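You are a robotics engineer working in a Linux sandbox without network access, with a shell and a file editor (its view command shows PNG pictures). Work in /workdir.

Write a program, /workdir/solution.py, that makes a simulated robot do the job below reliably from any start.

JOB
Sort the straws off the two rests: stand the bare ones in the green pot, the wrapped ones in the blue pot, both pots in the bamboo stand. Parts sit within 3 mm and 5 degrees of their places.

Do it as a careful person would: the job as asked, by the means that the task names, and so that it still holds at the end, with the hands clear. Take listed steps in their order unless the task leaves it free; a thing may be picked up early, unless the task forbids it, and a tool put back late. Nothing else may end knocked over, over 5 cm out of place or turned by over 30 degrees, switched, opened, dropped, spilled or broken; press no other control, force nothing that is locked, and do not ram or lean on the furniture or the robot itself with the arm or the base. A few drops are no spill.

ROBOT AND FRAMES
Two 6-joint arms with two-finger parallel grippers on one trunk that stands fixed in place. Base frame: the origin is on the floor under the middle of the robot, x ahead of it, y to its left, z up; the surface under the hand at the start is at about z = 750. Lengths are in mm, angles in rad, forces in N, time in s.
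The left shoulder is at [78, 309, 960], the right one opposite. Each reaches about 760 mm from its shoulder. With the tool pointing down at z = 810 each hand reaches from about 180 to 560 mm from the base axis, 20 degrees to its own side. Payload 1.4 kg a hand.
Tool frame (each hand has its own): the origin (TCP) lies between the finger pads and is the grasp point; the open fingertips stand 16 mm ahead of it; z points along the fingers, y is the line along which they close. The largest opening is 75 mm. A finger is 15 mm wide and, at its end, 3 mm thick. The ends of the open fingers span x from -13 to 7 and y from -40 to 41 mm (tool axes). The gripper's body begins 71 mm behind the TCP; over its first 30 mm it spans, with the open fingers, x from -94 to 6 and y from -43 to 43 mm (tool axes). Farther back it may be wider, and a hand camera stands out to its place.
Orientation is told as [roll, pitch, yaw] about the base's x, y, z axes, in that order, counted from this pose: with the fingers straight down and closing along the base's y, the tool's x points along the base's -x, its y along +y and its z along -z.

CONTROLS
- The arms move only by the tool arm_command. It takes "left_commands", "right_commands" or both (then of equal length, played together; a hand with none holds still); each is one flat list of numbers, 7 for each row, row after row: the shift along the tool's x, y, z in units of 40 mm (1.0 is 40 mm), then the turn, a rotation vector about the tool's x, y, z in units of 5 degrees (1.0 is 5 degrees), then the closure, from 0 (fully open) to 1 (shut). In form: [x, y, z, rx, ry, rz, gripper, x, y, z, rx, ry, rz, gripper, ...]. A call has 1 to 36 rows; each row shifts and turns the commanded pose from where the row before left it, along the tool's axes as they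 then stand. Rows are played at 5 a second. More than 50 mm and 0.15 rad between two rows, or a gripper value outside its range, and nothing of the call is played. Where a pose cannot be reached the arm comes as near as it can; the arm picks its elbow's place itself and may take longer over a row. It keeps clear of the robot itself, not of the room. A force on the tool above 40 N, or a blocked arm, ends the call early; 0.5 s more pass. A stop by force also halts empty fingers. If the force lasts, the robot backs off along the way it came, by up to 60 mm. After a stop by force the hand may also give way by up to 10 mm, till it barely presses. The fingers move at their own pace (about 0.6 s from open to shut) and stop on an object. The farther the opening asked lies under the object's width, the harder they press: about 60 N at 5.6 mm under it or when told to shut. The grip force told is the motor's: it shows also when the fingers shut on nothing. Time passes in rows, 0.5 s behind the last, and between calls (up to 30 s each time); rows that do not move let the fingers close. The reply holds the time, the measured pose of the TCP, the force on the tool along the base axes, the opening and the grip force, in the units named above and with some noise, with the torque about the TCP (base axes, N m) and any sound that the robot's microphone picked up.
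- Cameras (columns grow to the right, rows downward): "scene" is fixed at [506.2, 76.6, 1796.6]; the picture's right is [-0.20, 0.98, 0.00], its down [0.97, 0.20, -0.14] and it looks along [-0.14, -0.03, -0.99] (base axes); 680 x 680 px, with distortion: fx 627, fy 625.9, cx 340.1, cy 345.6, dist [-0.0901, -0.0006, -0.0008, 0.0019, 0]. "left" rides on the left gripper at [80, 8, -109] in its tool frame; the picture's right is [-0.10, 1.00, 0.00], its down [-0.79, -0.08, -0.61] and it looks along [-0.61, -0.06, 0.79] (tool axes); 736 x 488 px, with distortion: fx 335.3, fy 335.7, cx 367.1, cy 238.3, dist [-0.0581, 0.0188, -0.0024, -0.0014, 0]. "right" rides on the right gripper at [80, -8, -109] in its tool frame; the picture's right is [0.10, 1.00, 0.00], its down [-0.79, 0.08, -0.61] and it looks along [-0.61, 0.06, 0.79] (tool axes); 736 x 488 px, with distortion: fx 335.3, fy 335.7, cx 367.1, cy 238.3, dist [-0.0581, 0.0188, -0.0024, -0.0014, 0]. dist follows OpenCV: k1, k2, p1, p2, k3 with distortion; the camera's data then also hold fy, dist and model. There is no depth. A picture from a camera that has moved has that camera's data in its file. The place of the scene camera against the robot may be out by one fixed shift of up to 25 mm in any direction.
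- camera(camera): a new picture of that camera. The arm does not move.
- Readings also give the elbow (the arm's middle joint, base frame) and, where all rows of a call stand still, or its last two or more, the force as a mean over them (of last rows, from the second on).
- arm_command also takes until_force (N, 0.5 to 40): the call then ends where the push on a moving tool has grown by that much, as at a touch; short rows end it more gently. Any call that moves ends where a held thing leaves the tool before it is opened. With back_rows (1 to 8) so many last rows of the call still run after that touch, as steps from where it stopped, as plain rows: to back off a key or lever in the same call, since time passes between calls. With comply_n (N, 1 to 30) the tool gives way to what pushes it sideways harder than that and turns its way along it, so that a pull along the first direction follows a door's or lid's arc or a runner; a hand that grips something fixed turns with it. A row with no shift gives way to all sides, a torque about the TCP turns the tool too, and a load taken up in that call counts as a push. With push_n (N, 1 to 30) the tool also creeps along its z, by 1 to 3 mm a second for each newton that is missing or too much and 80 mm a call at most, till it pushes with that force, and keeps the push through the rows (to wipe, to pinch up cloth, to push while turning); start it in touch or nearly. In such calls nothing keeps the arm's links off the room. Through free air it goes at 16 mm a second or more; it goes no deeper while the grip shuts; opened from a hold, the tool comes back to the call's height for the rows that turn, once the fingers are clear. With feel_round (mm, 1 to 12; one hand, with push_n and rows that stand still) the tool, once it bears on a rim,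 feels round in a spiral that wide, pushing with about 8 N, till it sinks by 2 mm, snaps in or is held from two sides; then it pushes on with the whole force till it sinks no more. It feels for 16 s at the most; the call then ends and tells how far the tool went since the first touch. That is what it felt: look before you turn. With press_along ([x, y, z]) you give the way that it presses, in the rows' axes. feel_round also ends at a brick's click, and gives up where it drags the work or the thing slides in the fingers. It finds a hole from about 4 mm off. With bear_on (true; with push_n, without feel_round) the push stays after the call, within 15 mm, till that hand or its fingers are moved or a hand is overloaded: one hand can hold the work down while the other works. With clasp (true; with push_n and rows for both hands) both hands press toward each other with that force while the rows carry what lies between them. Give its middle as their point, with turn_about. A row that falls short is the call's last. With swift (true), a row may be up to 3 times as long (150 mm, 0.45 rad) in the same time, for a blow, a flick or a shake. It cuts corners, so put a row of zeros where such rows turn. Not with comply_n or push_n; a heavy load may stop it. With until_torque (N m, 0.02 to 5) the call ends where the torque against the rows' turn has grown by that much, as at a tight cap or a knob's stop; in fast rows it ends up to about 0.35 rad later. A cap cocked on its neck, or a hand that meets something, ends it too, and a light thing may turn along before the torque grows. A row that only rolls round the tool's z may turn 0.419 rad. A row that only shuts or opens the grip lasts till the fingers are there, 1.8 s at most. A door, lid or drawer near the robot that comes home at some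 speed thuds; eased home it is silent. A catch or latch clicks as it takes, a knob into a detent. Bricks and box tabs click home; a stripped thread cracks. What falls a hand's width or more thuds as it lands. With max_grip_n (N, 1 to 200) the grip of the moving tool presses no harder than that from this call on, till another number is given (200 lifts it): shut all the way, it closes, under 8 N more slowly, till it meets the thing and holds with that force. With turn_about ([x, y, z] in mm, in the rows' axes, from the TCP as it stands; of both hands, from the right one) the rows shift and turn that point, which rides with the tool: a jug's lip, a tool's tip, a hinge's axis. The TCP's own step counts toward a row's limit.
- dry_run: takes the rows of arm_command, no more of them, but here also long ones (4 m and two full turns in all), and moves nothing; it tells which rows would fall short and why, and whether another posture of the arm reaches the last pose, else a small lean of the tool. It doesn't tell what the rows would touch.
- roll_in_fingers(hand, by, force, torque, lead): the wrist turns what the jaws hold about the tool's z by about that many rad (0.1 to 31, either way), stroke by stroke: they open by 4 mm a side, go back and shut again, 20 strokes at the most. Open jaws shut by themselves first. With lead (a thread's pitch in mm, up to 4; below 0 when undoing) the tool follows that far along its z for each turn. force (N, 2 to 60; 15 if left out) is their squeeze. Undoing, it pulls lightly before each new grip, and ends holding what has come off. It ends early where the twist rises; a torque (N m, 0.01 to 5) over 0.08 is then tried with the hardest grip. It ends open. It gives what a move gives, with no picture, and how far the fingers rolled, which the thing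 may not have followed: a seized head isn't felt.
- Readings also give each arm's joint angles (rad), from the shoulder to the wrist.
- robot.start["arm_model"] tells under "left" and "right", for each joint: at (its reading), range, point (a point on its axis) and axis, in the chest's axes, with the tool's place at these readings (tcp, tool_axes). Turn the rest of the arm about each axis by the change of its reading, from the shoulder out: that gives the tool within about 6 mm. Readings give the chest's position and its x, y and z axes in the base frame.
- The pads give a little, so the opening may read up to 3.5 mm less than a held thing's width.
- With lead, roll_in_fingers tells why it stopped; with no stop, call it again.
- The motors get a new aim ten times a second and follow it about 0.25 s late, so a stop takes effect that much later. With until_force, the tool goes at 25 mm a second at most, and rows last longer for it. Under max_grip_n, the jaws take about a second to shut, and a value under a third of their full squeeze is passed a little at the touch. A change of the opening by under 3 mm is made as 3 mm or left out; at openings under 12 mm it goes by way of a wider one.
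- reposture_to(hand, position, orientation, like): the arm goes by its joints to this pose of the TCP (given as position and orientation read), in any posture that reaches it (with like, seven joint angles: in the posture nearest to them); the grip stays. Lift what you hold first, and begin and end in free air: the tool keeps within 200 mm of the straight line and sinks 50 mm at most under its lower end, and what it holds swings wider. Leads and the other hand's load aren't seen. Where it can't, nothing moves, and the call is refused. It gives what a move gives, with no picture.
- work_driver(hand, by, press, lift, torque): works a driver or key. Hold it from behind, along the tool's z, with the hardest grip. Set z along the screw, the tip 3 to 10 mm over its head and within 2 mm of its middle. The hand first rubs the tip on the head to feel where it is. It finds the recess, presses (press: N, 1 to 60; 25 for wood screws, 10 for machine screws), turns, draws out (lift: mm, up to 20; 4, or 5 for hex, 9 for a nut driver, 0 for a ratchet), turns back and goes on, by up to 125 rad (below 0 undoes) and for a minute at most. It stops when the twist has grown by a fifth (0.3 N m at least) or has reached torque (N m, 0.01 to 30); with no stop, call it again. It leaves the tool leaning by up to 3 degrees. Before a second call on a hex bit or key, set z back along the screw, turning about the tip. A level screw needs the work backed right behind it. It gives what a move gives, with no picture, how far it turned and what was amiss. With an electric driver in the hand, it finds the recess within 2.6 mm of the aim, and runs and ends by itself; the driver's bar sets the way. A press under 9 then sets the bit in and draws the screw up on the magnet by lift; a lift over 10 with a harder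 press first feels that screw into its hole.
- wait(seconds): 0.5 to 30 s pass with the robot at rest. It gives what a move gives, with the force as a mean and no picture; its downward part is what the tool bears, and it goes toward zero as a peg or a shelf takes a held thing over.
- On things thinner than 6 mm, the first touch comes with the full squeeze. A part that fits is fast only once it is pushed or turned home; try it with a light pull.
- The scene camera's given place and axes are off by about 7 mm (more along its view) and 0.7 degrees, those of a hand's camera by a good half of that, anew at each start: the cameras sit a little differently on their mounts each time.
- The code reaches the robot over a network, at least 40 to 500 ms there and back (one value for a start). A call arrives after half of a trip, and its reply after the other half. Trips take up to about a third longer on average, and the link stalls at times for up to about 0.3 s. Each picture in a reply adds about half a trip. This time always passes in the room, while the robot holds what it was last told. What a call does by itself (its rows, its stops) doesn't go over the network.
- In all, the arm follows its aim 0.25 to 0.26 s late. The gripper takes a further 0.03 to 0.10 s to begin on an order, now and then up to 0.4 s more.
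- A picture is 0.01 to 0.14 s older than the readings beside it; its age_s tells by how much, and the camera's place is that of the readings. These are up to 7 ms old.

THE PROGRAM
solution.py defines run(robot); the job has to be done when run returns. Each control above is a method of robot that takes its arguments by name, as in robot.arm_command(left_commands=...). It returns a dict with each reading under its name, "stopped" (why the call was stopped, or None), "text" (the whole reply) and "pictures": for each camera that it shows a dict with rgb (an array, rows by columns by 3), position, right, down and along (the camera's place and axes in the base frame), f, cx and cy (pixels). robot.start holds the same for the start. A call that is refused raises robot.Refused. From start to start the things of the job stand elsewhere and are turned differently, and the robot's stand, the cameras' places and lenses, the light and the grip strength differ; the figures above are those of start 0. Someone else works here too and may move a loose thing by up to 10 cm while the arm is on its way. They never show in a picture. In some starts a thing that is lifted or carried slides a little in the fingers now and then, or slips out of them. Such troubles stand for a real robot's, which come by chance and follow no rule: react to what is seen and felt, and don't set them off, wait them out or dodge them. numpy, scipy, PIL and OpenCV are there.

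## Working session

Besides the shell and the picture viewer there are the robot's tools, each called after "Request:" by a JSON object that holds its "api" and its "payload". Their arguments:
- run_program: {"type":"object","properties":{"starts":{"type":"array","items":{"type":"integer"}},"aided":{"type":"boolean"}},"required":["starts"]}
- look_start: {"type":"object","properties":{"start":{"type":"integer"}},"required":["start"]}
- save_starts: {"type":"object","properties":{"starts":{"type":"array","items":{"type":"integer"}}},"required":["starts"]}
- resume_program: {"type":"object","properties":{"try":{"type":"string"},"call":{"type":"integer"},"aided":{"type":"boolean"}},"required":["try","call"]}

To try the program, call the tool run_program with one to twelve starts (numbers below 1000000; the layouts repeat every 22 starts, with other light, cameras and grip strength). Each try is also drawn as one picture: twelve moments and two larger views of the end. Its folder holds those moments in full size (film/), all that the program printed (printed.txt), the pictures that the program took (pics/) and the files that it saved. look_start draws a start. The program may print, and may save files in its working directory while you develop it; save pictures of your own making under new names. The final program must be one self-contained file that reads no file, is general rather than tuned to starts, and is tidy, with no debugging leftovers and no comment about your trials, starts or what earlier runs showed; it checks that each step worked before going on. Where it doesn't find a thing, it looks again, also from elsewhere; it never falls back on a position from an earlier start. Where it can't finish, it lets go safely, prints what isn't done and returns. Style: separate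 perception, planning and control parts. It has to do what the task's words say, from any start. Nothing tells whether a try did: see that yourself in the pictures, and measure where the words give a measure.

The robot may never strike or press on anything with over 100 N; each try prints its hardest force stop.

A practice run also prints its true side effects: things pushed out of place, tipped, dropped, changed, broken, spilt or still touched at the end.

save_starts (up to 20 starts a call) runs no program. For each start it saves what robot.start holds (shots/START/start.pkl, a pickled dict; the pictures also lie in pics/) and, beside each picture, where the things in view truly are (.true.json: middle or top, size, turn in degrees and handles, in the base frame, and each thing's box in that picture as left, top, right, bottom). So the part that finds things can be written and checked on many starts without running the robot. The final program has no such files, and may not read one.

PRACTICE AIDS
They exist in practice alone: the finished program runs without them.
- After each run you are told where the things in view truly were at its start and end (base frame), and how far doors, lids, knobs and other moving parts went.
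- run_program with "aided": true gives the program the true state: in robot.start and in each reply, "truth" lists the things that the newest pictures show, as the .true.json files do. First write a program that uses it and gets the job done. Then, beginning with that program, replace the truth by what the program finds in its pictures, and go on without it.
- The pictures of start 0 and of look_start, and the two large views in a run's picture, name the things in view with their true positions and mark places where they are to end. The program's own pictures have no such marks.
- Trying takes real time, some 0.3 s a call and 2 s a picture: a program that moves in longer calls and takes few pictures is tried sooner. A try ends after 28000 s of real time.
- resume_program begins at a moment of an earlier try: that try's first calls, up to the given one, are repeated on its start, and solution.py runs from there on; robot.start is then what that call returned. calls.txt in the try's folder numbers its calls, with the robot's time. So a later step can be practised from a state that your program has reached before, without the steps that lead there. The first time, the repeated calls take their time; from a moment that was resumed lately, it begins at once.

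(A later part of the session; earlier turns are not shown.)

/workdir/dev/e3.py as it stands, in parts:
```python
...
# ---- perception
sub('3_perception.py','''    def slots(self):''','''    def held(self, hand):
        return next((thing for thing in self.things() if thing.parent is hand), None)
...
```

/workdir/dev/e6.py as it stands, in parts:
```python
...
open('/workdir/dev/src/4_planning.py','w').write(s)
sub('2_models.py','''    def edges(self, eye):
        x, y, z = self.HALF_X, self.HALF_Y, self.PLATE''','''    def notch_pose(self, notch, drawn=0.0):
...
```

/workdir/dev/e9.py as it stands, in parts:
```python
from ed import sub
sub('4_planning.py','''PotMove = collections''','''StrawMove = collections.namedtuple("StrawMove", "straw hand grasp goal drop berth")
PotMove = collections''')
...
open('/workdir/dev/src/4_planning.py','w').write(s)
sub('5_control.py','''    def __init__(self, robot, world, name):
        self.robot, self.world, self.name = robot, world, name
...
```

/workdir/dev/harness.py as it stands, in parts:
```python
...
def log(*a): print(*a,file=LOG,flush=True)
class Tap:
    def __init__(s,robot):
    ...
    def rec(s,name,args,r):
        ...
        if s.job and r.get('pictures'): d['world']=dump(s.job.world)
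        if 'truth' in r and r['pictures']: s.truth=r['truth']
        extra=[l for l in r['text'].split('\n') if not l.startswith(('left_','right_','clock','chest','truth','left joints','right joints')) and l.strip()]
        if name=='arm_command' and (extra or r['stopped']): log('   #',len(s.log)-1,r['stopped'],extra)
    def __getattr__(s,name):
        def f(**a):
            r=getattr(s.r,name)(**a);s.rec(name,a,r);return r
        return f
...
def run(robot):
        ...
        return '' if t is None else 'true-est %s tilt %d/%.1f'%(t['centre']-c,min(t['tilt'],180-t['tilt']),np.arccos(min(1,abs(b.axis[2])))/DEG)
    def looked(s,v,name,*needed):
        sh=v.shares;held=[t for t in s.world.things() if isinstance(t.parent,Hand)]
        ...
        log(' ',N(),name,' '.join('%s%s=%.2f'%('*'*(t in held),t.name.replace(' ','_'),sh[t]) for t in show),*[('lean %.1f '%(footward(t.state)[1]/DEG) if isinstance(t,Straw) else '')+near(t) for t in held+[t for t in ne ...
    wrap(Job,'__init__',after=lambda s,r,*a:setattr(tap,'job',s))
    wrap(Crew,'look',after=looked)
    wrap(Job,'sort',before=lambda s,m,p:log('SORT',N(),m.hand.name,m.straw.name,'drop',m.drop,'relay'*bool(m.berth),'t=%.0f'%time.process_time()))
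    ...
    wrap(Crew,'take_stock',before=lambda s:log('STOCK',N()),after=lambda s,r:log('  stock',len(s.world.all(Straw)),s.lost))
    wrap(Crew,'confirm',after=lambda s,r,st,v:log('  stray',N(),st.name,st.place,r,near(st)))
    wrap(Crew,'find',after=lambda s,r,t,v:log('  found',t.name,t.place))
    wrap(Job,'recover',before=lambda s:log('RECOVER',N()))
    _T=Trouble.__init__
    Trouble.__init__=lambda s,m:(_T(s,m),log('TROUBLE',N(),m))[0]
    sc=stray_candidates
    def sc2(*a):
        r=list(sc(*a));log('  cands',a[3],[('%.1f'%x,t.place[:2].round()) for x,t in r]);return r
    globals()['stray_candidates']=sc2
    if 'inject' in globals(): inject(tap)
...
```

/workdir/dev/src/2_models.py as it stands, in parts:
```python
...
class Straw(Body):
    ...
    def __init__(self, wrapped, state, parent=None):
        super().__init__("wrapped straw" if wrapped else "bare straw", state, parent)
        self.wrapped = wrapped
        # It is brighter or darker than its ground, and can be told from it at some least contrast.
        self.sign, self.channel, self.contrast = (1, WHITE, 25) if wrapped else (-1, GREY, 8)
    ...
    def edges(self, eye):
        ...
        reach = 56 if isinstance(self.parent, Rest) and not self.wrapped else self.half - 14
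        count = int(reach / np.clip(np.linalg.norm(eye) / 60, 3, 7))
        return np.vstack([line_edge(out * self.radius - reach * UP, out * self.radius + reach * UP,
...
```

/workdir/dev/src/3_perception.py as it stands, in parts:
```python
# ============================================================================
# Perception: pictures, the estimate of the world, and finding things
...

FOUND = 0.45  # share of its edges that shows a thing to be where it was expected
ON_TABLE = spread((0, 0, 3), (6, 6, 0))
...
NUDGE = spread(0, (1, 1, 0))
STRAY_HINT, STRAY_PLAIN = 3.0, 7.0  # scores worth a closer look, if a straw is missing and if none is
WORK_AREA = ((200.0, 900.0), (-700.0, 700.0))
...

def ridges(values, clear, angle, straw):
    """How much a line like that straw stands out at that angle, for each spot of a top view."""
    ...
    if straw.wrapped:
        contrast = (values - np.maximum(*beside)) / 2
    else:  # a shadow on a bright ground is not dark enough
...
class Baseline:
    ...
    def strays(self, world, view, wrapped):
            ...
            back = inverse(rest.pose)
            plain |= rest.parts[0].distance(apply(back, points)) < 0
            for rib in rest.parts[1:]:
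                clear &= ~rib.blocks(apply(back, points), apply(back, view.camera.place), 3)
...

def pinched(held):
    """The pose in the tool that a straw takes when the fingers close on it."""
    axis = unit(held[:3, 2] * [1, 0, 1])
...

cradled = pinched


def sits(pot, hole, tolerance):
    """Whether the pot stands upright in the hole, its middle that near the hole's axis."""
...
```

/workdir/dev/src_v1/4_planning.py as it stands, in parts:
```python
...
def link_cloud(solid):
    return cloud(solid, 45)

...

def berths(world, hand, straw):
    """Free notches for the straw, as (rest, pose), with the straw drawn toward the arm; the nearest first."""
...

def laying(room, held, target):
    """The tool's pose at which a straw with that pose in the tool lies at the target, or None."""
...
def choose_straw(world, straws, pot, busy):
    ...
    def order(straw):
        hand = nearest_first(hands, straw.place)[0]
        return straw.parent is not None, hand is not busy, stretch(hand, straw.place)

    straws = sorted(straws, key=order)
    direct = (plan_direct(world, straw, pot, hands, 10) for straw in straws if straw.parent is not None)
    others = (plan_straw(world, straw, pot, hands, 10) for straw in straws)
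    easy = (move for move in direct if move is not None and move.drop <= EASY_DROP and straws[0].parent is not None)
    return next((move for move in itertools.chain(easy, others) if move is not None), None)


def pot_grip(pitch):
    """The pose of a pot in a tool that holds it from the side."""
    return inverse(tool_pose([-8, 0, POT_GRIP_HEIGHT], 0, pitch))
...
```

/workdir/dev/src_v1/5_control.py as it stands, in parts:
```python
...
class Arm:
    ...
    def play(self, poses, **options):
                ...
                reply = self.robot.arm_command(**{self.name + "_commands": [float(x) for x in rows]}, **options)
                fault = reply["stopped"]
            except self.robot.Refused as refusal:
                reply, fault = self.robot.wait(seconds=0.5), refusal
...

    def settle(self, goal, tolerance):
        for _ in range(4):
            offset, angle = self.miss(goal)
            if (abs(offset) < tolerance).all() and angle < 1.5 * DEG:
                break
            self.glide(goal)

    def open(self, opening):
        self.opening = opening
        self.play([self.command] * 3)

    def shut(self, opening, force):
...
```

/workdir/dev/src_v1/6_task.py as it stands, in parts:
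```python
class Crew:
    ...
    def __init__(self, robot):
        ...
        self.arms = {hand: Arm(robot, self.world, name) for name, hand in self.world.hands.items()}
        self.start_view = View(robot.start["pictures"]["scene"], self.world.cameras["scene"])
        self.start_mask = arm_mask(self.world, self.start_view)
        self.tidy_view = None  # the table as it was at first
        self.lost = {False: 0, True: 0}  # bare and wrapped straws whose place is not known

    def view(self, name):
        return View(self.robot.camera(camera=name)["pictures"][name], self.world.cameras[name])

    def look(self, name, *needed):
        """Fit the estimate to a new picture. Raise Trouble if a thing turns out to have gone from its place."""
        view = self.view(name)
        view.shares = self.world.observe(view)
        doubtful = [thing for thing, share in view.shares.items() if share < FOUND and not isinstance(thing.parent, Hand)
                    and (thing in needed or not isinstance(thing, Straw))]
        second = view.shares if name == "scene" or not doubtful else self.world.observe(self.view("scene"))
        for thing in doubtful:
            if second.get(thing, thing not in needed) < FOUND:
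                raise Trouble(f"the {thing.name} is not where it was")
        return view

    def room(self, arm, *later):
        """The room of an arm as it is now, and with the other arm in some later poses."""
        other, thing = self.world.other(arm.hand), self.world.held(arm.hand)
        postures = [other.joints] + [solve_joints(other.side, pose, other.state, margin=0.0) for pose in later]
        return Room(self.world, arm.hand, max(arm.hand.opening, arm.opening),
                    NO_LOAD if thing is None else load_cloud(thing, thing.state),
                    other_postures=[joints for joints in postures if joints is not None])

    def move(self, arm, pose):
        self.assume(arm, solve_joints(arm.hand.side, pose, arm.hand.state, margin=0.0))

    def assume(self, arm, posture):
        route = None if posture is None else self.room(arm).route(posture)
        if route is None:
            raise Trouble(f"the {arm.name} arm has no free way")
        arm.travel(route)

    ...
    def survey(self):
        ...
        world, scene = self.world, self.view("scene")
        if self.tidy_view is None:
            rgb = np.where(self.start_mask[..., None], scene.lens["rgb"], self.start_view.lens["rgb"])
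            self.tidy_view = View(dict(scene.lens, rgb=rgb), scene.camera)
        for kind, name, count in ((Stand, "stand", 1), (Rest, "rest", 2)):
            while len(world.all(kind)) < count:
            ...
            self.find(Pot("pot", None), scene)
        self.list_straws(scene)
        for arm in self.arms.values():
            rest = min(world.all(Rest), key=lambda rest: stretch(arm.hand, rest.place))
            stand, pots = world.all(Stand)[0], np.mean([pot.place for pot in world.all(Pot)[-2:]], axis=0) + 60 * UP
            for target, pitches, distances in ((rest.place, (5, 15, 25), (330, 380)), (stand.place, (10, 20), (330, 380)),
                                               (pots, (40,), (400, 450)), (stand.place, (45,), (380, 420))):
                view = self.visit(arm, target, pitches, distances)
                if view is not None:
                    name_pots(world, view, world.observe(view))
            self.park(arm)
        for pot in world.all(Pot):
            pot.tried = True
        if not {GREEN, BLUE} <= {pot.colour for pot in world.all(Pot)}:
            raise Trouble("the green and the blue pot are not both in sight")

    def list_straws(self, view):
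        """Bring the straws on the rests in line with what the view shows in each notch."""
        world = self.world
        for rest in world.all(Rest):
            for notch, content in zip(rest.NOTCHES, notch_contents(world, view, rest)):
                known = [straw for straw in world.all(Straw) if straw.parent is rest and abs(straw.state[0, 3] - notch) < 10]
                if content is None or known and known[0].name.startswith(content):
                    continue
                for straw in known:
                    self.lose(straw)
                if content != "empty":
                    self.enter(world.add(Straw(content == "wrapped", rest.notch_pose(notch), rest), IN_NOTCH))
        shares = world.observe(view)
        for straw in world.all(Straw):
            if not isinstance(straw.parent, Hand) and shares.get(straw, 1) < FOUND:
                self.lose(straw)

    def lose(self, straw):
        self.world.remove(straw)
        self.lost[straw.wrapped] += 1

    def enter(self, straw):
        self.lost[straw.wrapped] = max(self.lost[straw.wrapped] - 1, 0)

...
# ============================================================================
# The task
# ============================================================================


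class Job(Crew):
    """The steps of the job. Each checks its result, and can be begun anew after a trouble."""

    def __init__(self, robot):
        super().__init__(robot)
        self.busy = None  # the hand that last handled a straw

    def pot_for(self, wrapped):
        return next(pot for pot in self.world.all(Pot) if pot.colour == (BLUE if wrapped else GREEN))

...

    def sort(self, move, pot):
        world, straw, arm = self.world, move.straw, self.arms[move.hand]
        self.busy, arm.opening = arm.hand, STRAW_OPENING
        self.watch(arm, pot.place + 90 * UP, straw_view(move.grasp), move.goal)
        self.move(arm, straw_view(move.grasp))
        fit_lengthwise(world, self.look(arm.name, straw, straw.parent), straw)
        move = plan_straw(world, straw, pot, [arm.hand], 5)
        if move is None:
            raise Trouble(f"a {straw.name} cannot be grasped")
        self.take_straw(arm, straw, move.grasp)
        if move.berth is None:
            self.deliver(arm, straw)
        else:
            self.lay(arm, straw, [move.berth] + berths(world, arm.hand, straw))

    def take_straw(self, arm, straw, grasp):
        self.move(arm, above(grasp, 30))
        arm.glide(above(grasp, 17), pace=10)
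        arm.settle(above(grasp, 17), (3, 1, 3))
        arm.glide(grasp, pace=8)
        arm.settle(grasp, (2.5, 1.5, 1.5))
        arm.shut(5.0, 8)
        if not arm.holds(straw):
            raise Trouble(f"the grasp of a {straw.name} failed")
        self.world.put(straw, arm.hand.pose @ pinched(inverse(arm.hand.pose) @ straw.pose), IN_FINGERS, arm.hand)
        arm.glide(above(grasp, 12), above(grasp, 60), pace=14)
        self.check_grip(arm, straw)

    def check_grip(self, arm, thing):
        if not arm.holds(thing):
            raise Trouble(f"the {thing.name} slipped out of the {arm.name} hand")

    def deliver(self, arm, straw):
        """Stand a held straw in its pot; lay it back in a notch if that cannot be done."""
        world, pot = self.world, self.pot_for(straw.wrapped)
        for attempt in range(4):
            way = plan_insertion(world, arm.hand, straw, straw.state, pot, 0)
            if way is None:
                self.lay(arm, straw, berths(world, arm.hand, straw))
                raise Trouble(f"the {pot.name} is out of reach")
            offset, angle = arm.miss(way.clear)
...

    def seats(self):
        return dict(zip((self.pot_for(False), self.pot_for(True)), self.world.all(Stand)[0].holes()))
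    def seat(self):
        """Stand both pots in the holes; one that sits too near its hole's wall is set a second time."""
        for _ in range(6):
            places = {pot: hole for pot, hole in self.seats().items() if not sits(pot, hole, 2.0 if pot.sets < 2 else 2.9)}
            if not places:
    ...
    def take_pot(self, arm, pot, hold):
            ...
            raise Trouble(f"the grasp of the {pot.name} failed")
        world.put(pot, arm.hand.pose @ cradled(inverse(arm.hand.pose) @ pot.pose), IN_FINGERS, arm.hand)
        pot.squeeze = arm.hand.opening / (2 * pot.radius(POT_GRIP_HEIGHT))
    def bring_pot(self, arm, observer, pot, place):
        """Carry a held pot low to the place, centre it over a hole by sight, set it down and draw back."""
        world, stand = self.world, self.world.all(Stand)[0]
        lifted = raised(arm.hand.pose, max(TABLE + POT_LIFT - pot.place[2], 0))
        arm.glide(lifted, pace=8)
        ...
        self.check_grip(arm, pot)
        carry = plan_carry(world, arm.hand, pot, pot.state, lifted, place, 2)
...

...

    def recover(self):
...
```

View /workdir/view/a.png

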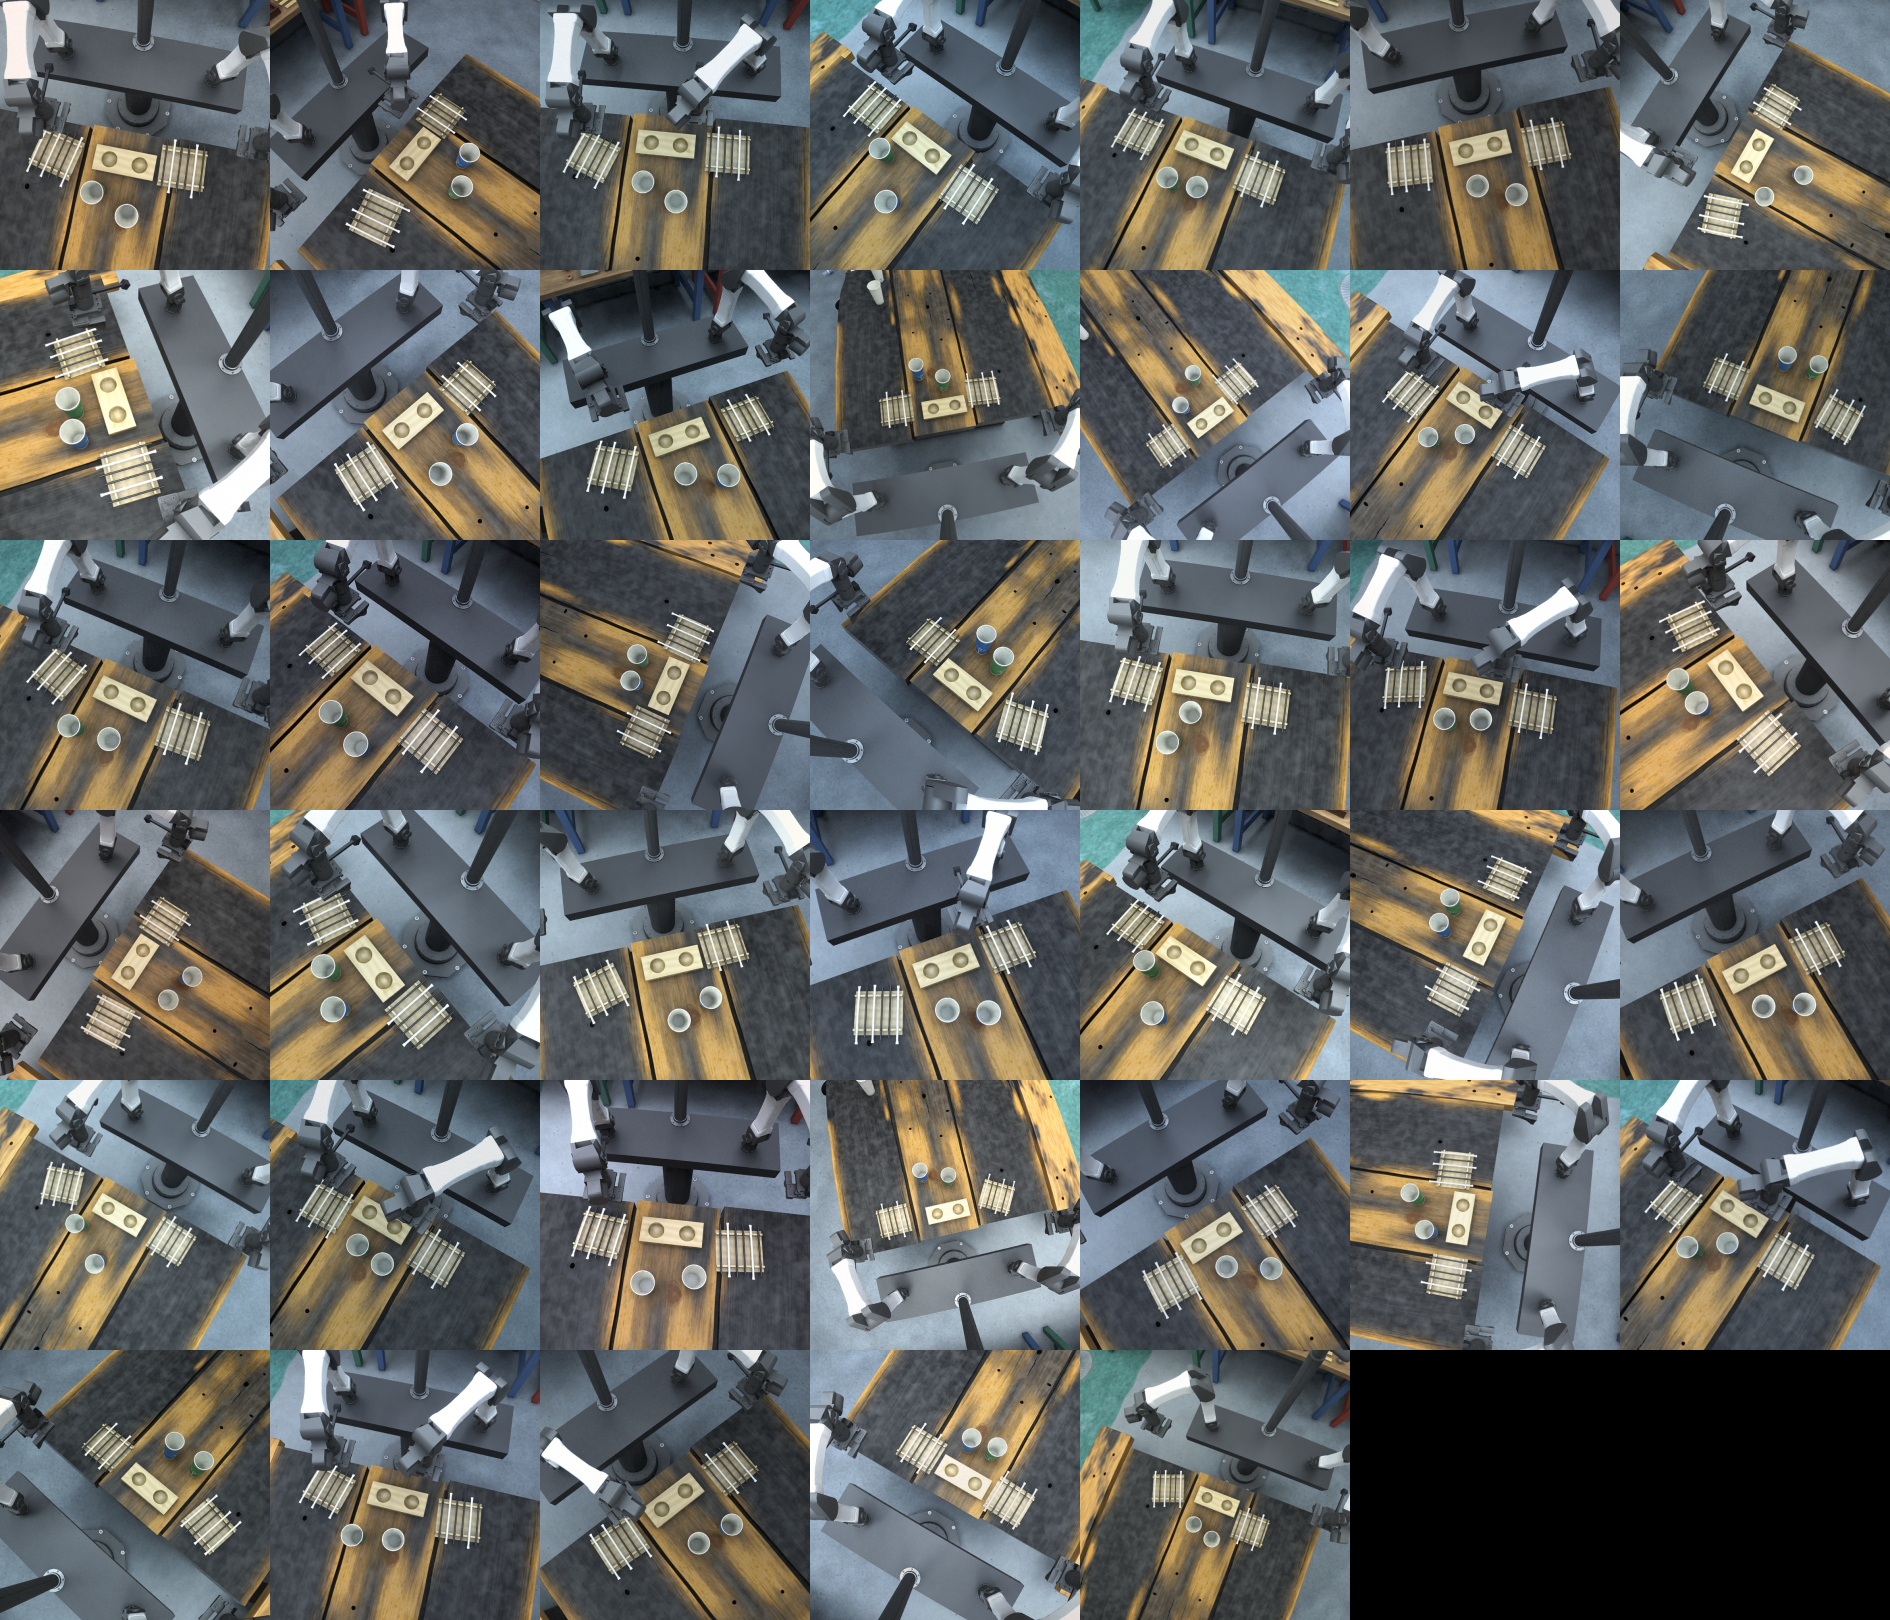

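```bash
cd /workdir/dev; cat > e.py <<'E'
from ed import sub
def cut(f,a,b,new):
    s=open('src/'+f).read();i=s.index(a);j=s.index(b,i) if b else len(s);open('src/'+f,'w').write(s[:i]+new+s[j:])
f='3_perception.py'
sub(f,"contrast = (values - np.maximum(*beside)) / 2","contrast = (values - np.maximum(*beside) - 15) / 2")
sub(f,"            plain |= rest.parts[0].distance(apply(back, points)) < 0\n","            plain |= (abs(apply(back, points)[..., :2]) < (rest.HALF_X - 10, rest.RIB_OFFSET - 10)).all(-1)\n")
sub(f,"STRAY_HINT, STRAY_PLAIN = 3.0, 7.0","STRAY_HINT, STRAY_PLAIN = 1.8, 3.5")
sub(f,'''def ridges(''','''def fit_held(world, views, thing, slip):
    """Fit a held thing to views. Where it is not found, try it swung about the grasp. Tell the share found."""
    before, best = world.snapshot(), (-1, None)
    for swing in (0, 0, 2, -2, 4, -4, 6, -6):
        world.restore(before)
        thing.state = turn("y", swing * slip[1]) @ thing.state
        world.loosen(thing, slip if best[1] is None else 1.5 * slip + spread(0.7, 1.5))
        shares = [world.observe(view).get(thing) for view in views]
        share = next((share for share in shares[::-1] if share is not None), FOUND)
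        if best[1] is None or share > max(best[0] + 0.1, WELL_FOUND):
            best = share, world.snapshot()
        if best[0] > (WELL_FOUND if swing == 0 else 0.85):
            break
    world.restore(best[1])
    return best[0]


def ridges(''')
sub(f,"FOUND = 0.45  # share of its edges that shows a thing to be where it was expected","FOUND, WELL_FOUND = 0.45, 0.6  # shares of its edges that show a thing to be where it was expected")
sub(f,'''"""The pose in the tool that a straw takes when the fingers close on it."""''','''"""The pose in the tool that a straw or a pot takes when the fingers close on it."""''')
sub(f,'''cradled = pinched


''','')
sub('2_models.py',"np.clip(np.linalg.norm(eye) / 60, 3, 7)","np.clip(np.linalg.norm(eye) / 80, 3, 5)")
sub('2_models.py','''        self.wrapped = wrapped
''','''        self.wrapped, self.tries = wrapped, 0
''')
f='4_planning.py'
sub(f,"    return cloud(solid, 45)","    return cloud(solid, 45 if solid is Hand.FOREARM else 24)")
cut(f,'def berths','def laying','''def berths(world, hand, straw, drawn=1.0):
    """Free notches for the straw, as (rest, pose), with the straw drawn toward the arm; the nearest first."""
    options = []
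    for rest in world.all(Rest):
        taken = [other.state[0, 3] for other in world.all(Straw) if other.parent is rest and other is not straw]
        slide = drawn * np.sign(apply(inverse(rest.pose), arm_base(hand.side))[1]) * (straw.half - rest.RIB_OFFSET - 6)
        options += [(rest, rest.pose @ rest.notch_pose(notch, slide))
                    for notch in rest.NOTCHES if all(abs(notch - other) > 10 for other in taken)]
    return sorted(options, key=lambda option: stretch(hand, option[1][:3, 3]))


def resting_places(world, hand, straw):
    """Every place where a held straw could be put down: the notches, then free spots of the table."""
    for drawn in (1.0, 0.5, 0.0, -0.5):
        yield from berths(world, hand, straw, drawn)
    room, near = Room(world, hand, STRAW_OPENING), world.all(Stand)[0].place[0] + 40
    spots = box(np.arange(near, near + 250, 40), np.arange(-480, 481, 40), (TABLE + 17,))
    for spot in sorted(spots, key=lambda spot: stretch(hand, spot)):
        pose = shift(*spot) @ turn("z", bearing(outward(hand, spot))) @ turn("y", np.pi / 2)
        if room.gap_of(load_cloud(straw, pose)) > 16:
            yield None, pose


''')
sub(f,"return straw.parent is not None, hand is not busy,","return straw.tries > 1, straw.parent is not None, hand is not busy,")
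cut(f,'    straws = sorted(straws, key=order)','def pot_grip','''    straws = sorted(straws, key=order)
    fresh = itertools.takewhile(lambda straw: straw.parent is not None and straw.tries <= 1, straws)
    direct = (plan_direct(world, straw, pot, hands, 10) for straw in fresh)
    easy = (move for move in direct if move is not None and move.drop <= EASY_DROP)
    others = (plan_straw(world, straw, pot, hands, 10) for straw in straws)
    return next((move for move in itertools.chain(easy, others) if move is not None), None)


''')
f='5_control.py'
sub(f,'''                fault = reply["stopped"]
''','''                fault = reply["stopped"] or "leant on" in reply["text"] and "it touched something"
''')
cut(f,'    def settle','    def open','''    def settle(self, goal, tolerance):
        """Correct the tool's pose until it is within the tolerance; never push on against something."""
        for attempt in range(4):
            offset, angle = self.miss(goal)
            if (abs(offset) < tolerance).all() and angle < 1.5 * DEG:
                break
            if attempt > 1 and np.linalg.norm(offset) > 6:
                raise Trouble(f"the {self.name} arm is held back")
            self.glide(goal)

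''')
f='6_task.py'
cut(f,'        self.start_view = View','    def room','''        self.start_view = View(robot.start["pictures"]["scene"], self.world.cameras["scene"])
        self.start_cover = cover(self.world, self.start_view)
        self.baseline = None
        self.lost = {False: 0, True: 0}  # bare and wrapped straws whose place is not known

    def view(self, name):
        return View(self.robot.camera(camera=name)["pictures"][name], self.world.cameras[name])

    def look(self, name, *needed):
        """Fit the estimate to a new picture, and check that all things are in their places."""
        view = self.view(name)
        self.verify(self.world.observe(view), needed)
        return view

    def verify(self, shares, needed):
        """Seek the things that a view missed with the scene camera. Raise Trouble if one has gone from its place."""
        doubtful = [thing for thing, share in shares.items() if share < FOUND and not isinstance(thing.parent, Hand)
                    and (thing in needed or not isinstance(thing, Straw))]
        second = self.world.observe(self.view("scene")) if doubtful else {}
        for thing in doubtful:
            if second.get(thing, thing not in needed) < FOUND:
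                raise Trouble(f"the {thing.name} is not where it was")

    def regard(self, arm, observer, thing, slip, target):
        """Measure with both hands' cameras how a thing lies in the fingers. Tell whether they found it."""
        self.check_grip(arm, thing)
        views, before = [self.view(arm.name), self.view(observer.name)], self.world.snapshot()
        share = fit_held(self.world, views, thing, slip)
        self.verify(views[-1].shares, [target])
        return share >= FOUND

    def check_grip(self, arm, thing):
        if not arm.holds(thing):
            raise Trouble(f"the {thing.name} slipped out of the {arm.name} hand")

''')
sub(f,"        views, before = [self.view(arm.name), self.view(observer.name)], self.world.snapshot()\n        share = fit_held(self.world, views, thing, slip)\n        self.verify(views[-1].shares, [target])\n        return share >= FOUND","        shares = fit_held(self.world, [self.view(arm.name), self.view(observer.name)], thing, slip)\n        self.verify(shares, [target])\n        return shares.get(thing, 1) >= FOUND")
cut('3_perception.py','def fit_held','def ridges','''def fit_held(world, views, thing, slip):
    """Fit a held thing to views; where it is not found, try it swung about the grasp. Tell the shares found."""
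    before, best, snapshot = world.snapshot(), None, None
    for swing in (0, 0, 2, -2, 4, -4, 6, -6):
        world.restore(before)
        thing.state = turn("y", swing * slip[1]) @ thing.state
        world.loosen(thing, slip if best is None else 1.5 * slip + spread(0.7, 1.5))
        shares = {}
        for view in views:
            shares.update(world.observe(view))
        if best is None or shares.get(thing, 0) > max(best[thing] + 0.1, WELL_FOUND):
            best, snapshot = shares, world.snapshot()
        if best.get(thing, 1) > (WELL_FOUND if swing == 0 else 0.85):
            break
    world.restore(snapshot)
    return best


''')
sub(f,'''        if self.tidy_view is None:
            rgb = np.where(self.start_mask[..., None], scene.lens["rgb"], self.start_view.lens["rgb"])
            self.tidy_view = View(dict(scene.lens, rgb=rgb), scene.camera)
''','')
sub(f,'''        self.list_straws(scene)
        for arm in self.arms.values():
            rest = min''','''        self.list_straws(scene)
        hidden = cover(world, scene, clutter(world))
        self.baseline = Baseline(scene, hidden)
        self.baseline.extend(self.start_view, hidden | self.start_cover)
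        for arm in self.arms.values():
            rest = min''')
cut(f,'        self.list_straws(scene)\n        for wrapped in','# =========','''        self.list_straws(scene)
        for wrapped in (False, True) if self.baseline else ():
            self.seek_strays(scene, wrapped)
            for view in self.tour() if self.lost[wrapped] > self.given_up[wrapped] else ():
                world.observe(view)
                self.list_straws(view)
                self.seek_strays(view, wrapped)
                if not self.lost[wrapped]:
                    break
            self.given_up[wrapped] = self.lost[wrapped]
        if self.baseline and not any(self.lost.values()):
            self.baseline.extend(scene, scene_cover | cover(world, scene, clutter(world)))

    def seek_strays(self, view, wrapped):
        for score, straw in list(self.baseline.strays(self.world, view, wrapped)):
            if score < (STRAY_HINT if self.lost[wrapped] else STRAY_PLAIN):
                break
            self.world.put(straw, straw.state, spread((5, 5, 2), (3, 3, 12)), source=view.camera)
            if self.confirm(straw):
                self.enter(straw)
            else:
                self.world.remove(straw)

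    def confirm(self, straw):
        """Look at a stray straw from two sides, to learn how it lies and whether it is one at all."""
        arm = self.arms[nearest_first(self.arms, straw.place)[0]]
        self.park(self.arms[self.world.other(arm.hand)])
        shares = []
        for way in (1, -1):
            view = self.visit(arm, straw.place, (10, 25, 40), (270, 330, 400), way * np.array([35, 20, 5]))
            if view is not None:
                shares.append(self.world.observe(view).get(straw, 0))
                fit_lengthwise(self.world, view, straw, 45)
        self.park(arm)
        return bool(shares) and np.mean(shares) > FOUND and straw.ends()[:, 2].min() > TABLE - 5


''')
sub(f,"            self.baseline.extend(scene, scene_cover | cover(world, scene, clutter(world)))","            self.baseline.extend(scene, cover(world, scene, clutter(world)))")
sub(f,'''whose place is not known
''','''whose place is not known
        self.given_up = dict(self.lost)  # those of them that the hands' cameras have sought in vain
''')
sub(f,'''        self.busy = None  # the hand that last handled a straw
''','''        self.busy = None  # the hand that last handled a straw
        self.troubles = collections.Counter()
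        self.shaken = False  # whether there was a trouble since stock was last taken
''')
cut(f,'    def sort(self','    def seats','''    def sort(self, move, pot):
        world, straw, arm = self.world, move.straw, self.arms[move.hand]
        self.busy, arm.opening = arm.hand, STRAW_OPENING
        straw.tries += 1
        self.watch(arm, pot.place + STRAW_WATCH, straw_view(move.grasp), move.goal)
        self.move(arm, straw_view(move.grasp))
        fit_lengthwise(world, self.look(arm.name, straw, straw.parent), straw, 20)
        move = plan_straw(world, straw, pot, [arm.hand], 5)
        if move is None:
            raise Trouble(f"a {straw.name} cannot be grasped")
        self.take_straw(arm, straw, move.grasp)
        if move.berth is None:
            self.deliver(arm, straw)
        else:
            self.lay(arm, straw, move.berth)

    def take_straw(self, arm, straw, grasp):
        self.move(arm, above(grasp, 30))
        arm.glide(above(grasp, 17), pace=10)
        arm.settle(above(grasp, 17), (3, 1, 3))
        arm.glide(grasp, pace=8)
        arm.settle(grasp, (2.5, 1.5, 1.5))
        arm.shut(5.0, 8)
        if not arm.holds(straw):
            raise Trouble(f"the grasp of a {straw.name} failed")
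        self.world.put(straw, arm.hand.pose @ pinched(inverse(arm.hand.pose) @ straw.pose), IN_FINGERS, arm.hand)
        arm.glide(above(grasp, 12), above(grasp, 60), pace=14)
        self.check_grip(arm, straw)

    def deliver(self, arm, straw):
        """Stand a held straw in its pot; put it down again if that cannot be done."""
        world, pot = self.world, self.pot_for(straw.wrapped)
        for attempt in range(4):
            way = plan_insertion(world, arm.hand, straw, straw.state, pot, 0)
            if way is None:
                self.lay(arm, straw)
                raise Trouble(f"the {pot.name} is out of reach")
            offset, angle = arm.miss(way.clear)
            if attempt and np.linalg.norm(offset) < 30 and angle < 10 * DEG:
                break
            observer = self.watch(arm, pot.place + STRAW_WATCH, way.clear, way.release)
            self.move(arm, way.clear)
            self.regard(arm, observer, straw, SLIP_OF_STRAW, pot)
        try:
            arm.glide(way.mouth, way.release, pace=18)
            if arm.holds(straw):
                self.regard(arm, observer, straw, SLIP_OF_STRAW / 2, pot)
                if not enters(straw, pot):
                    raise Trouble(f"a {straw.name} missed the {pot.name}")
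        except Trouble:
            arm.glide(way.mouth, way.clear)
            raise
        slipped = not arm.holds(straw)
        arm.open(STRAW_OPENING)
        world.remove(straw)
        pot.straws.append(straw)
        world.loosen(pot, NUDGE)
        arm.glide(way.away)
        if slipped:
            raise Trouble(f"a {straw.name} slipped out over the {pot.name}")

    def lay(self, arm, straw, *berth):
        """Lay a held straw in the berth, or else in the first place that the arm can reach with it."""
        world, room = self.world, Room(self.world, arm.hand, STRAW_OPENING)
        for rest, target in itertools.chain(berth, resting_places(world, arm.hand, straw)):
            pose, frame = laying(room, straw.state, target), rest or world.all(Stand)[0]
            if pose is not None:
                local = inverse(frame.pose) @ target
                self.move(arm, above(pose, 30))
                self.check_grip(arm, straw)
                world.loosen(straw, SLIP_OF_STRAW / 3)
                self.look(arm.name, rest)
                pose = laying(room, straw.state, frame.pose @ local)
            if pose is not None:
                arm.settle(above(pose, 12), (2, 1, 3))
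                arm.glide(raised(pose, 1), pace=8)
                self.check_grip(arm, straw)
                arm.open(STRAW_OPENING)
                world.put(straw, frame.pose @ local, IN_NOTCH, rest)
                arm.glide(above(pose, 12), above(pose, 45))
                if rest is None:
                    self.lose(straw)
                return
        raise Trouble(f"there is no place for the {straw.name}")

''')
sub(f,"2.0 if pot.sets < 2 else 2.9","2.3 if pot.sets < 2 else 3")
sub(f,'''        for _ in range(6):
            places =''','''        self.unload()
        for _ in range(6):
            places =''')
sub(f,"cradled(","pinched(")
cut(f,'        world.loosen(pot, SLIP_OF_POT)\n','    def set_free','''        self.lower_pot(arm, observer, pot, place, bearing(carry[2][:3, 2]))
        arm.open(FULL_OPENING)
        self.set_free(pot)
        way_out = pot_approach(arm.hand.pose)
        arm.glide(*way_out[:0:-1], pace=10)
        self.look(arm.name, pot)
        self.look(observer.name, pot)
        self.move(arm, way_out[0])

    def lower_pot(self, arm, observer, pot, place, heading):
        """Lower a held pot in steps, centring it by sight before each, until it is seen to stand at the place."""
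        stand, in_stand = self.world.all(Stand)[0], place[2] > TABLE + 4
        for _ in range(3):
            seen = self.regard(arm, observer, pot, SLIP_OF_POT, stand)
            for height in (27, 9, -1) if in_stand else (9, -1):
                if in_stand:
                    place = min(stand.holes(), key=lambda hole: np.linalg.norm(hole - place))
                hold = pot_hold(pot.state, place, heading)
                arm.settle(raised(hold, pot.place[2] - place[2]), (1.2, 0.7, 1.2))
                arm.glide(raised(hold, height), pace=6)
                seen = self.regard(arm, observer, pot, SLIP_OF_POT / 3, stand)
                if in_stand and pot.place[2] > place[2] + height + 5:
                    break
            else:
                if sits(pot, place, 4 if in_stand else 15):
                    return
            arm.glide(raised(arm.hand.pose, TABLE + POT_LIFT - pot.place[2]), pace=8)
        raise Trouble(f"the {pot.name} does not go down into its place")

''')
sub(f,"            seen = self.regard(arm, observer, pot, SLIP_OF_POT, stand)","            self.regard(arm, observer, pot, SLIP_OF_POT, stand)")
sub(f,"                seen = self.regard(","                self.regard(")
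sub(f,"in the fingers. Tell whether they found it.","in the fingers, and where its target is.")
sub(f,"\n        return shares.get(thing, 1) >= FOUND","")
sub(f,"        world, stand = self.world, self.world.all(Stand)[0]\n        lifted","        lifted")
sub(f,"carry = plan_carry(world, arm.hand","carry = plan_carry(self.world, arm.hand")
sub(f,"Carry a held pot low to the place, centre it over a hole by sight, set it down and draw back.","Carry a held pot low to the place, set it down and draw back.")
cut(f,'    def recover',None,'''    def unload(self):
        """Put down the straws that the hands still hold."""
        for hand, arm in self.arms.items():
            if isinstance(self.world.held(hand), Straw):
                self.lay(arm, self.world.held(hand))

    def free_hands(self):
        """Note what has left the hands, set a held pot down, and draw the hands out from among the things."""
        world = self.world
        for hand, arm in self.arms.items():
            thing = world.held(hand)
            if isinstance(thing, Straw) and not arm.holds(thing):
                self.lose(thing)
            elif isinstance(thing, Pot):
                fall, held = pot_fall(world, thing), arm.holds(thing)
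                if held:
                    with contextlib.suppress(Trouble):
                        arm.glide(raised(hand.pose, -fall), pace=6)
                self.set_free(thing, 0 if held else fall)
            if world.held(hand) is None and arm.opening < STRAW_OPENING:
                arm.open(FULL_OPENING if hand.opening > STRAW_OPENING or isinstance(thing, Pot) else STRAW_OPENING)
            if hand.place[2] < TABLE + 60:
                arm.glide(raised(hand.pose, 12), above(hand.pose, 50), pace=10)
            elif any(pot.distance(hand.place[None])[0] < 10 for pot in world.all(Pot)):
                arm.glide(*pot_approach(hand.pose)[:0:-1], pace=10)

    def persist(self, step, *arguments):
        """Try a step until it works, or until a trouble keeps coming back with no headway. Tell whether it worked."""
        while True:
            try:
                if self.shaken:
                    self.free_hands()
                    self.take_stock()
                    self.shaken = False
                step(*arguments)
                return True
            except Trouble as trouble:
                print("Trouble:", trouble)
                case = str(trouble), sum(len(pot.straws) for pot in self.world.all(Pot))
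                self.troubles[case] += 1
                self.shaken = True
                if self.troubles[case] >= SAME_TROUBLES or sum(self.troubles.values()) >= ALL_TROUBLES:
                    return False

    def stand_down(self):
        """Leave nothing in the hands, and park them."""
        for step in [self.free_hands, self.unload] + [functools.partial(self.park, arm) for arm in self.arms.values()]:
            try:
                step()
            except Trouble as trouble:
                print("Trouble:", trouble)

    def faults(self):
        """What is not done, in words."""
        faults = [f"a {straw.name} is not in its pot" for straw in self.world.all(Straw)]
        faults += [f"{count} {Straw(wrapped, None).name}(s) not found" for wrapped, count in self.lost.items() if count]
        return faults + [f"the {pot.name} is not in the stand" for pot, hole in self.seats().items() if not sits(pot, hole, 3)]

    def work(self):
        """Do the job, and once more whatever the last look shows to be undone. Tell what is still not done."""
        self.persist(self.calibrate)
        if not self.persist(self.survey):
            return ["the things of the job were not all found"]
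        for _ in range(2):
            for wrapped in (False, True):
                if not self.persist(self.fill, wrapped):
                    self.stand_down()
            self.persist(self.seat)
            if not self.persist(self.take_stock):
                return self.faults() + ["the result could not be checked"]
            if not self.faults():
                break
        return self.faults()


def run(robot):
    job = Job(robot)
    faults = job.work()
    job.stand_down()
    print("Not done: " + "; ".join(faults) + "." if faults else "Done.")
''')
sub(f,'''    def set_free(self, pot):
        self.world.put(pot, pot.pose, spread''','''    def set_free(self, pot, fall=0.0):
        self.world.put(pot, raised(pot.pose, -fall), spread''')
sub(f,"fall, held = pot_fall(world, thing), arm.holds(thing)","fall, held = thing.place[2] - ground_height(world, thing.place), arm.holds(thing)")
sub(f,'''# The task
# ============================================================================
''','''# The task
# ============================================================================

STRAW_WATCH = 125 * UP  # the other hand looks this far above a pot's foot, to see both the pot and the straw
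SAME_TROUBLES, ALL_TROUBLES = 3, 25
''')
sub('3_perception.py','def sits(','''def enters(straw, pot):
    """Whether the straw's lower end is inside the pot."""
    foot = min(apply(inverse(pot.pose), straw.ends()), key=lambda end: end[2])
    return foot[2] < pot.HEIGHT and np.hypot(foot[0], foot[1]) < pot.radius(foot[2]) + 6


def sits(''')
E
python e.py && cat > t2.py <<'E'
from lib import *
for s in map(int,sys.argv[1:]):
    t0=time.time();w=trueworld(s);P={p.name:p for p in w.all(Pot)};out=[];HH=list(w.hands.values())
    for _ in range(3):
        pots=sorted(P.values(),key=lambda p:-p.place[0])
        far=[p for p in pots if max(stretch(h,p.place) for h in HH)>EASY_STRETCH]
        if not far: break
        pl=plan_staging(w,far) or plan_staging(w,[p for p in pots if p not in far]+far)
        if pl is None: out.append('NOSTAGE');break
        out.append('STAGE %s%s%s%.0f'%(pl.pot.name,pl.place[:2].astype(int),pl.hand.name[0],pl.cost));pl.pot.state=shift(*pl.place)
    busy=None
    for wr in(False,True):
        pot=P['blue' if wr else 'green']
        for _ in range(14):
            S=[st for st in w.all(Straw) if st.wrapped==wr]
            if not S: break
            m=choose_straw(w,S,pot,busy)
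            if m is None: out.append('--%d'%len(S));[w.remove(x) for x in S];break
            busy=m.hand;st=m.straw
            if m.berth: st.parent=m.berth[0];st.state=inverse(st.parent.pose)@m.berth[1];out.append('R');continue
            pot.straws.append(st);held=inverse(m.grasp)@st.pose
            out.append('%s%d/%d'%(m.hand.name[0],round(footward(held)[1]/DEG),m.drop))
            w.remove(st)
    t1=time.time();H=dict(zip((P['green'],P['blue']),w.all(Stand)[0].holes()))
    while H:
        p=plan_seating(w,H)
        if p is None: out.append('NOSEAT');break
        out.append('%s:%s%.0f@%.0f'%(p.pot.name[0],p.hand.name[0],p.cost,np.arccos(-p.hold[2,2])/DEG));p.pot.state=shift(*H.pop(p.pot))
    print(s,' '.join(out),'%.0f+%.0fs'%(t1-t0,time.time()-t1),flush=True)
E
export OMP_NUM_THREADS=1 OPENBLAS_NUM_THREADS=1; (python t2.py 0 1 2 3 4 5 6 7 8 9 10 > /tmp/a.txt 2>&1 & python t2.py 11 12 13 14 15 16 17 18 19 20 21 > /tmp/b.txt 2>&1; wait); cat /tmp/a.txt /tmp/b.txt
```

```text
0 l0/38 l0/38 l0/38 l0/38 r5/38 r5/38 r5/38 r5/44 r5/44 r10/50 l0/38 l0/38 g:r-3@70 b:l-1@70 0+10s
1 l0/38 l0/38 l0/38 l5/38 r5/38 r10/38 r15/44 r5/44 r10/50 r20/62 l0/38 l20/62 g:r0@70 b:l-1@70 1+8s
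2 l0/38 l0/38 l0/38 l0/38 r5/38 r5/38 r10/38 r5/44 r10/44 r15/56 l0/38 l0/38 g:r-3@70 b:l-0@70 0+8s
3 r0/38 r0/38 r0/38 l5/38 l10/38 l10/38 l15/44 l5/44 l15/56 r0/38 r0/38 r5/44 g:r-4@70 b:l2@70 0+8s
4 l0/38 l0/38 l0/38 l5/38 r0/38 r0/38 r5/38 r0/38 r0/38 r5/38 l0/38 l5/38 g:r-4@70 b:l-1@67 0+8s
5 r15/44 r15/44 r15/44 l25/56 l25/56 l25/56 l25/56 r15/50 r15/50 r15/50 R l15/62 R l15/62 g:r0@70 b:l1@67 6+7s
6 STAGE blue[723   0]r5 STAGE green[ 639 -144]r-0 l10/44 l10/44 l15/50 l20/56 r10/38 R r5/44 R r5/44 r10/44 r15/56 l10/44 l15/56 R r0/44 g:r1@64 b:l2@67 9+6s
7 l0/38 l0/38 l0/38 r5/38 r5/38 r5/38 R l0/44 l0/38 r5/44 r10/44 r10/44 R l0/44 g:r-2@70 b:l-4@70 7+8s
8 r10/38 r10/38 r10/38 l10/44 l10/44 l10/44 l15/44 l10/44 l10/50 r10/50 r10/50 r15/56 g:r-2@70 b:l-2@70 1+9s
9 r5/38 r5/38 r10/38 l5/38 l5/38 l5/38 l5/38 l5/44 l5/44 r5/44 r5/50 r15/50 g:r-2@70 b:l-2@70 0+8s
10 l20/56 l25/56 l25/56 R l15/56 R r15/68 R r15/68 R r15/68 r30/68 r30/68 r30/68 l20/62 l25/62 g:r1@70 b:l2@70 12+7s
11 STAGE green[675 -72]r5 l15/50 l15/50 l20/56 l20/56 R r20/62 R r20/62 R r20/62 l15/62 l20/62 R r20/62 R r20/62 R r20/62 g:r-1@70 b:l-2@70 13+9s
12 l0/38 l0/38 l0/38 l0/38 r5/38 r5/38 r5/38 r5/38 r5/38 r10/44 l0/38 l0/38 g:r-2@70 b:l-5@70 1+8s
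13 STAGE green[ 627 -120]r3 l20/56 l20/56 l20/56 l20/56 R r15/56 R r15/56 R r15/56 l20/62 l20/62 R r15/62 R r15/62 R r15/62 g:r-2@67 b:l3@67 16+8s
14 r5/38 r5/38 r10/38 l5/38 l5/38 l5/38 l10/44 l5/38 l10/44 r5/44 r5/44 r10/44 g:r-4@70 b:l-0@70 0+9s
15 r5/38 r5/38 r5/38 l10/38 l10/38 l10/38 l15/44 l10/44 l10/50 r5/44 r5/44 r5/44 g:r1@70 b:l1@67 0+8s
16 r5/38 r5/38 r5/38 l5/38 l5/38 l5/38 l10/38 l5/38 l5/44 r5/38 r5/38 R r0/44 g:r0@67 b:l-1@70 2+8s
17 r5/38 r10/38 r15/44 l20/56 l25/56 R l10/50 R l10/50 r5/44 r5/44 r20/62 R l10/56 R l10/56 g:r0@67 b:l1@70 7+7s
18 STAGE blue[601 -36]r-1 STAGE green[ 565 -168]r3 r5/38 r10/38 r10/38 l10/38 l15/44 l15/44 l20/56 l10/50 l15/62 r10/44 r10/44 r10/44 g:r-3@70 b:l-1@70 8+9s
19 r0/38 r0/38 r0/38 l0/38 l0/38 l0/38 l0/38 l0/38 l0/38 r0/38 r0/38 r0/38 g:r-5@70 b:l-6@70 0+8s
20 STAGE green[ 553 -216]r-0 r5/38 r10/38 r10/38 l10/44 l15/50 l15/50 l20/56 l10/50 l20/56 r5/44 r10/44 r15/56 g:r-4@70 b:l4@67 3+8s
21 l5/38 l5/38 l5/38 l10/44 r10/38 r15/44 r15/44 r10/50 r10/56 r15/62 l5/44 l5/44 g:r-2@70 b:l1@70 1+8s
```

```bash
cd /workdir/dev; cat > e.py <<'E'
from ed import sub
f='/workdir/dev/harness.py'
sub(f,"'left joints','right joints'))","'left joints','right joints','hardest press','stops so far'))")
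sub(f,"            r=getattr(s.r,name)(**a);s.rec(name,a,r);return r","""            if len(s.log)>LIMIT: raise RuntimeError('call limit')
            r=getattr(s.r,name)(**a);s.rec(name,a,r);return r""")
sub(f,"class Tap:","LIMIT=900\nclass Tap:")
s=open(f).read();i=s.index('    def looked');j=s.index("    wrap(Job,'__init__'")
open(f,'w').write(s[:i]+'''    def looked(s,sh,needed):
        held=[t for t in s.world.things() if isinstance(t.parent,Hand)]
        show=[t for t in sh if t in needed or t in held or sh[t]<FOUND]
        log(' ',N(),*tap.log[-1]['pictures'],' '.join('%s%s=%.2f'%('*'*(t in held),t.name.replace(' ','_'),sh[t]) for t in show),*[('lean %.1f '%(footward(t.state)[1]/DEG) if isinstance(t,Straw) and t in held else '')+near(t) for t in held+[t for t in needed if isinstance(t,(Pot,Straw))]])
'''+s[j:])
sub(f,"wrap(Crew,'look',after=looked)","wrap(Crew,'verify',before=looked)")
sub(f,"lambda s,r,st,v:log('  stray'","lambda s,r,st:log('  stray'")
sub(f,"wrap(Job,'recover',","wrap(Job,'free_hands',")
sub(f,"sc=stray_candidates","sc=Baseline.strays")
sub(f,"globals()['stray_candidates']=sc2","Baseline.strays=sc2")
sub(f,"        if 'truth' in r and r['pictures']: s.truth=r['truth']","        if 'truth' in r and r['pictures']: s.truth=r['truth']+(s.log[-2].get('truth',[]) if len(s.log)>1 and s.log[-2]['pictures'] else [])")
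E
python e.py; python build.py harness.py; python - <<'E'
import ast,builtins
src=open('/workdir/solution.py').read();t=ast.parse(src)
import symtable
def walk(st,g):
    for s in st.get_symbols():
        if s.is_global() and s.is_referenced() and s.get_name() not in g and not hasattr(builtins,s.get_name()): print('undefined',s.get_name(),st.get_name())
    for c in st.get_children(): walk(c,g)
st=symtable.symtable(src,'s','exec');g={s.get_name() for s in st.get_symbols() if s.is_assigned() or s.is_imported() or s.is_namespace()}
walk(st,g)
E
cat > chk.py <<'E'
import builtins,symtable,re
src=open('/workdir/solution.py').read()
def walk(st,g):
    for s in st.get_symbols():
        if s.is_global() and s.is_referenced() and s.get_name() not in g and not hasattr(builtins,s.get_name()): print('undefined',s.get_name(),st.get_name())
    for c in st.get_children(): walk(c,g)
st=symtable.symtable(src,'s','exec');g={s.get_name() for s in st.get_symbols() if s.is_assigned() or s.is_imported() or s.is_namespace()}
walk(st,g)
print('unused',[n for n in g|set(re.findall(r'def (\w+)',src)) if len(re.findall(r'\b'+n+r'\b',src))<2 and not n.startswith('__')])
E
python chk.py
```

```text
undefined inject run
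undefined inject run
unused ['sys']
```

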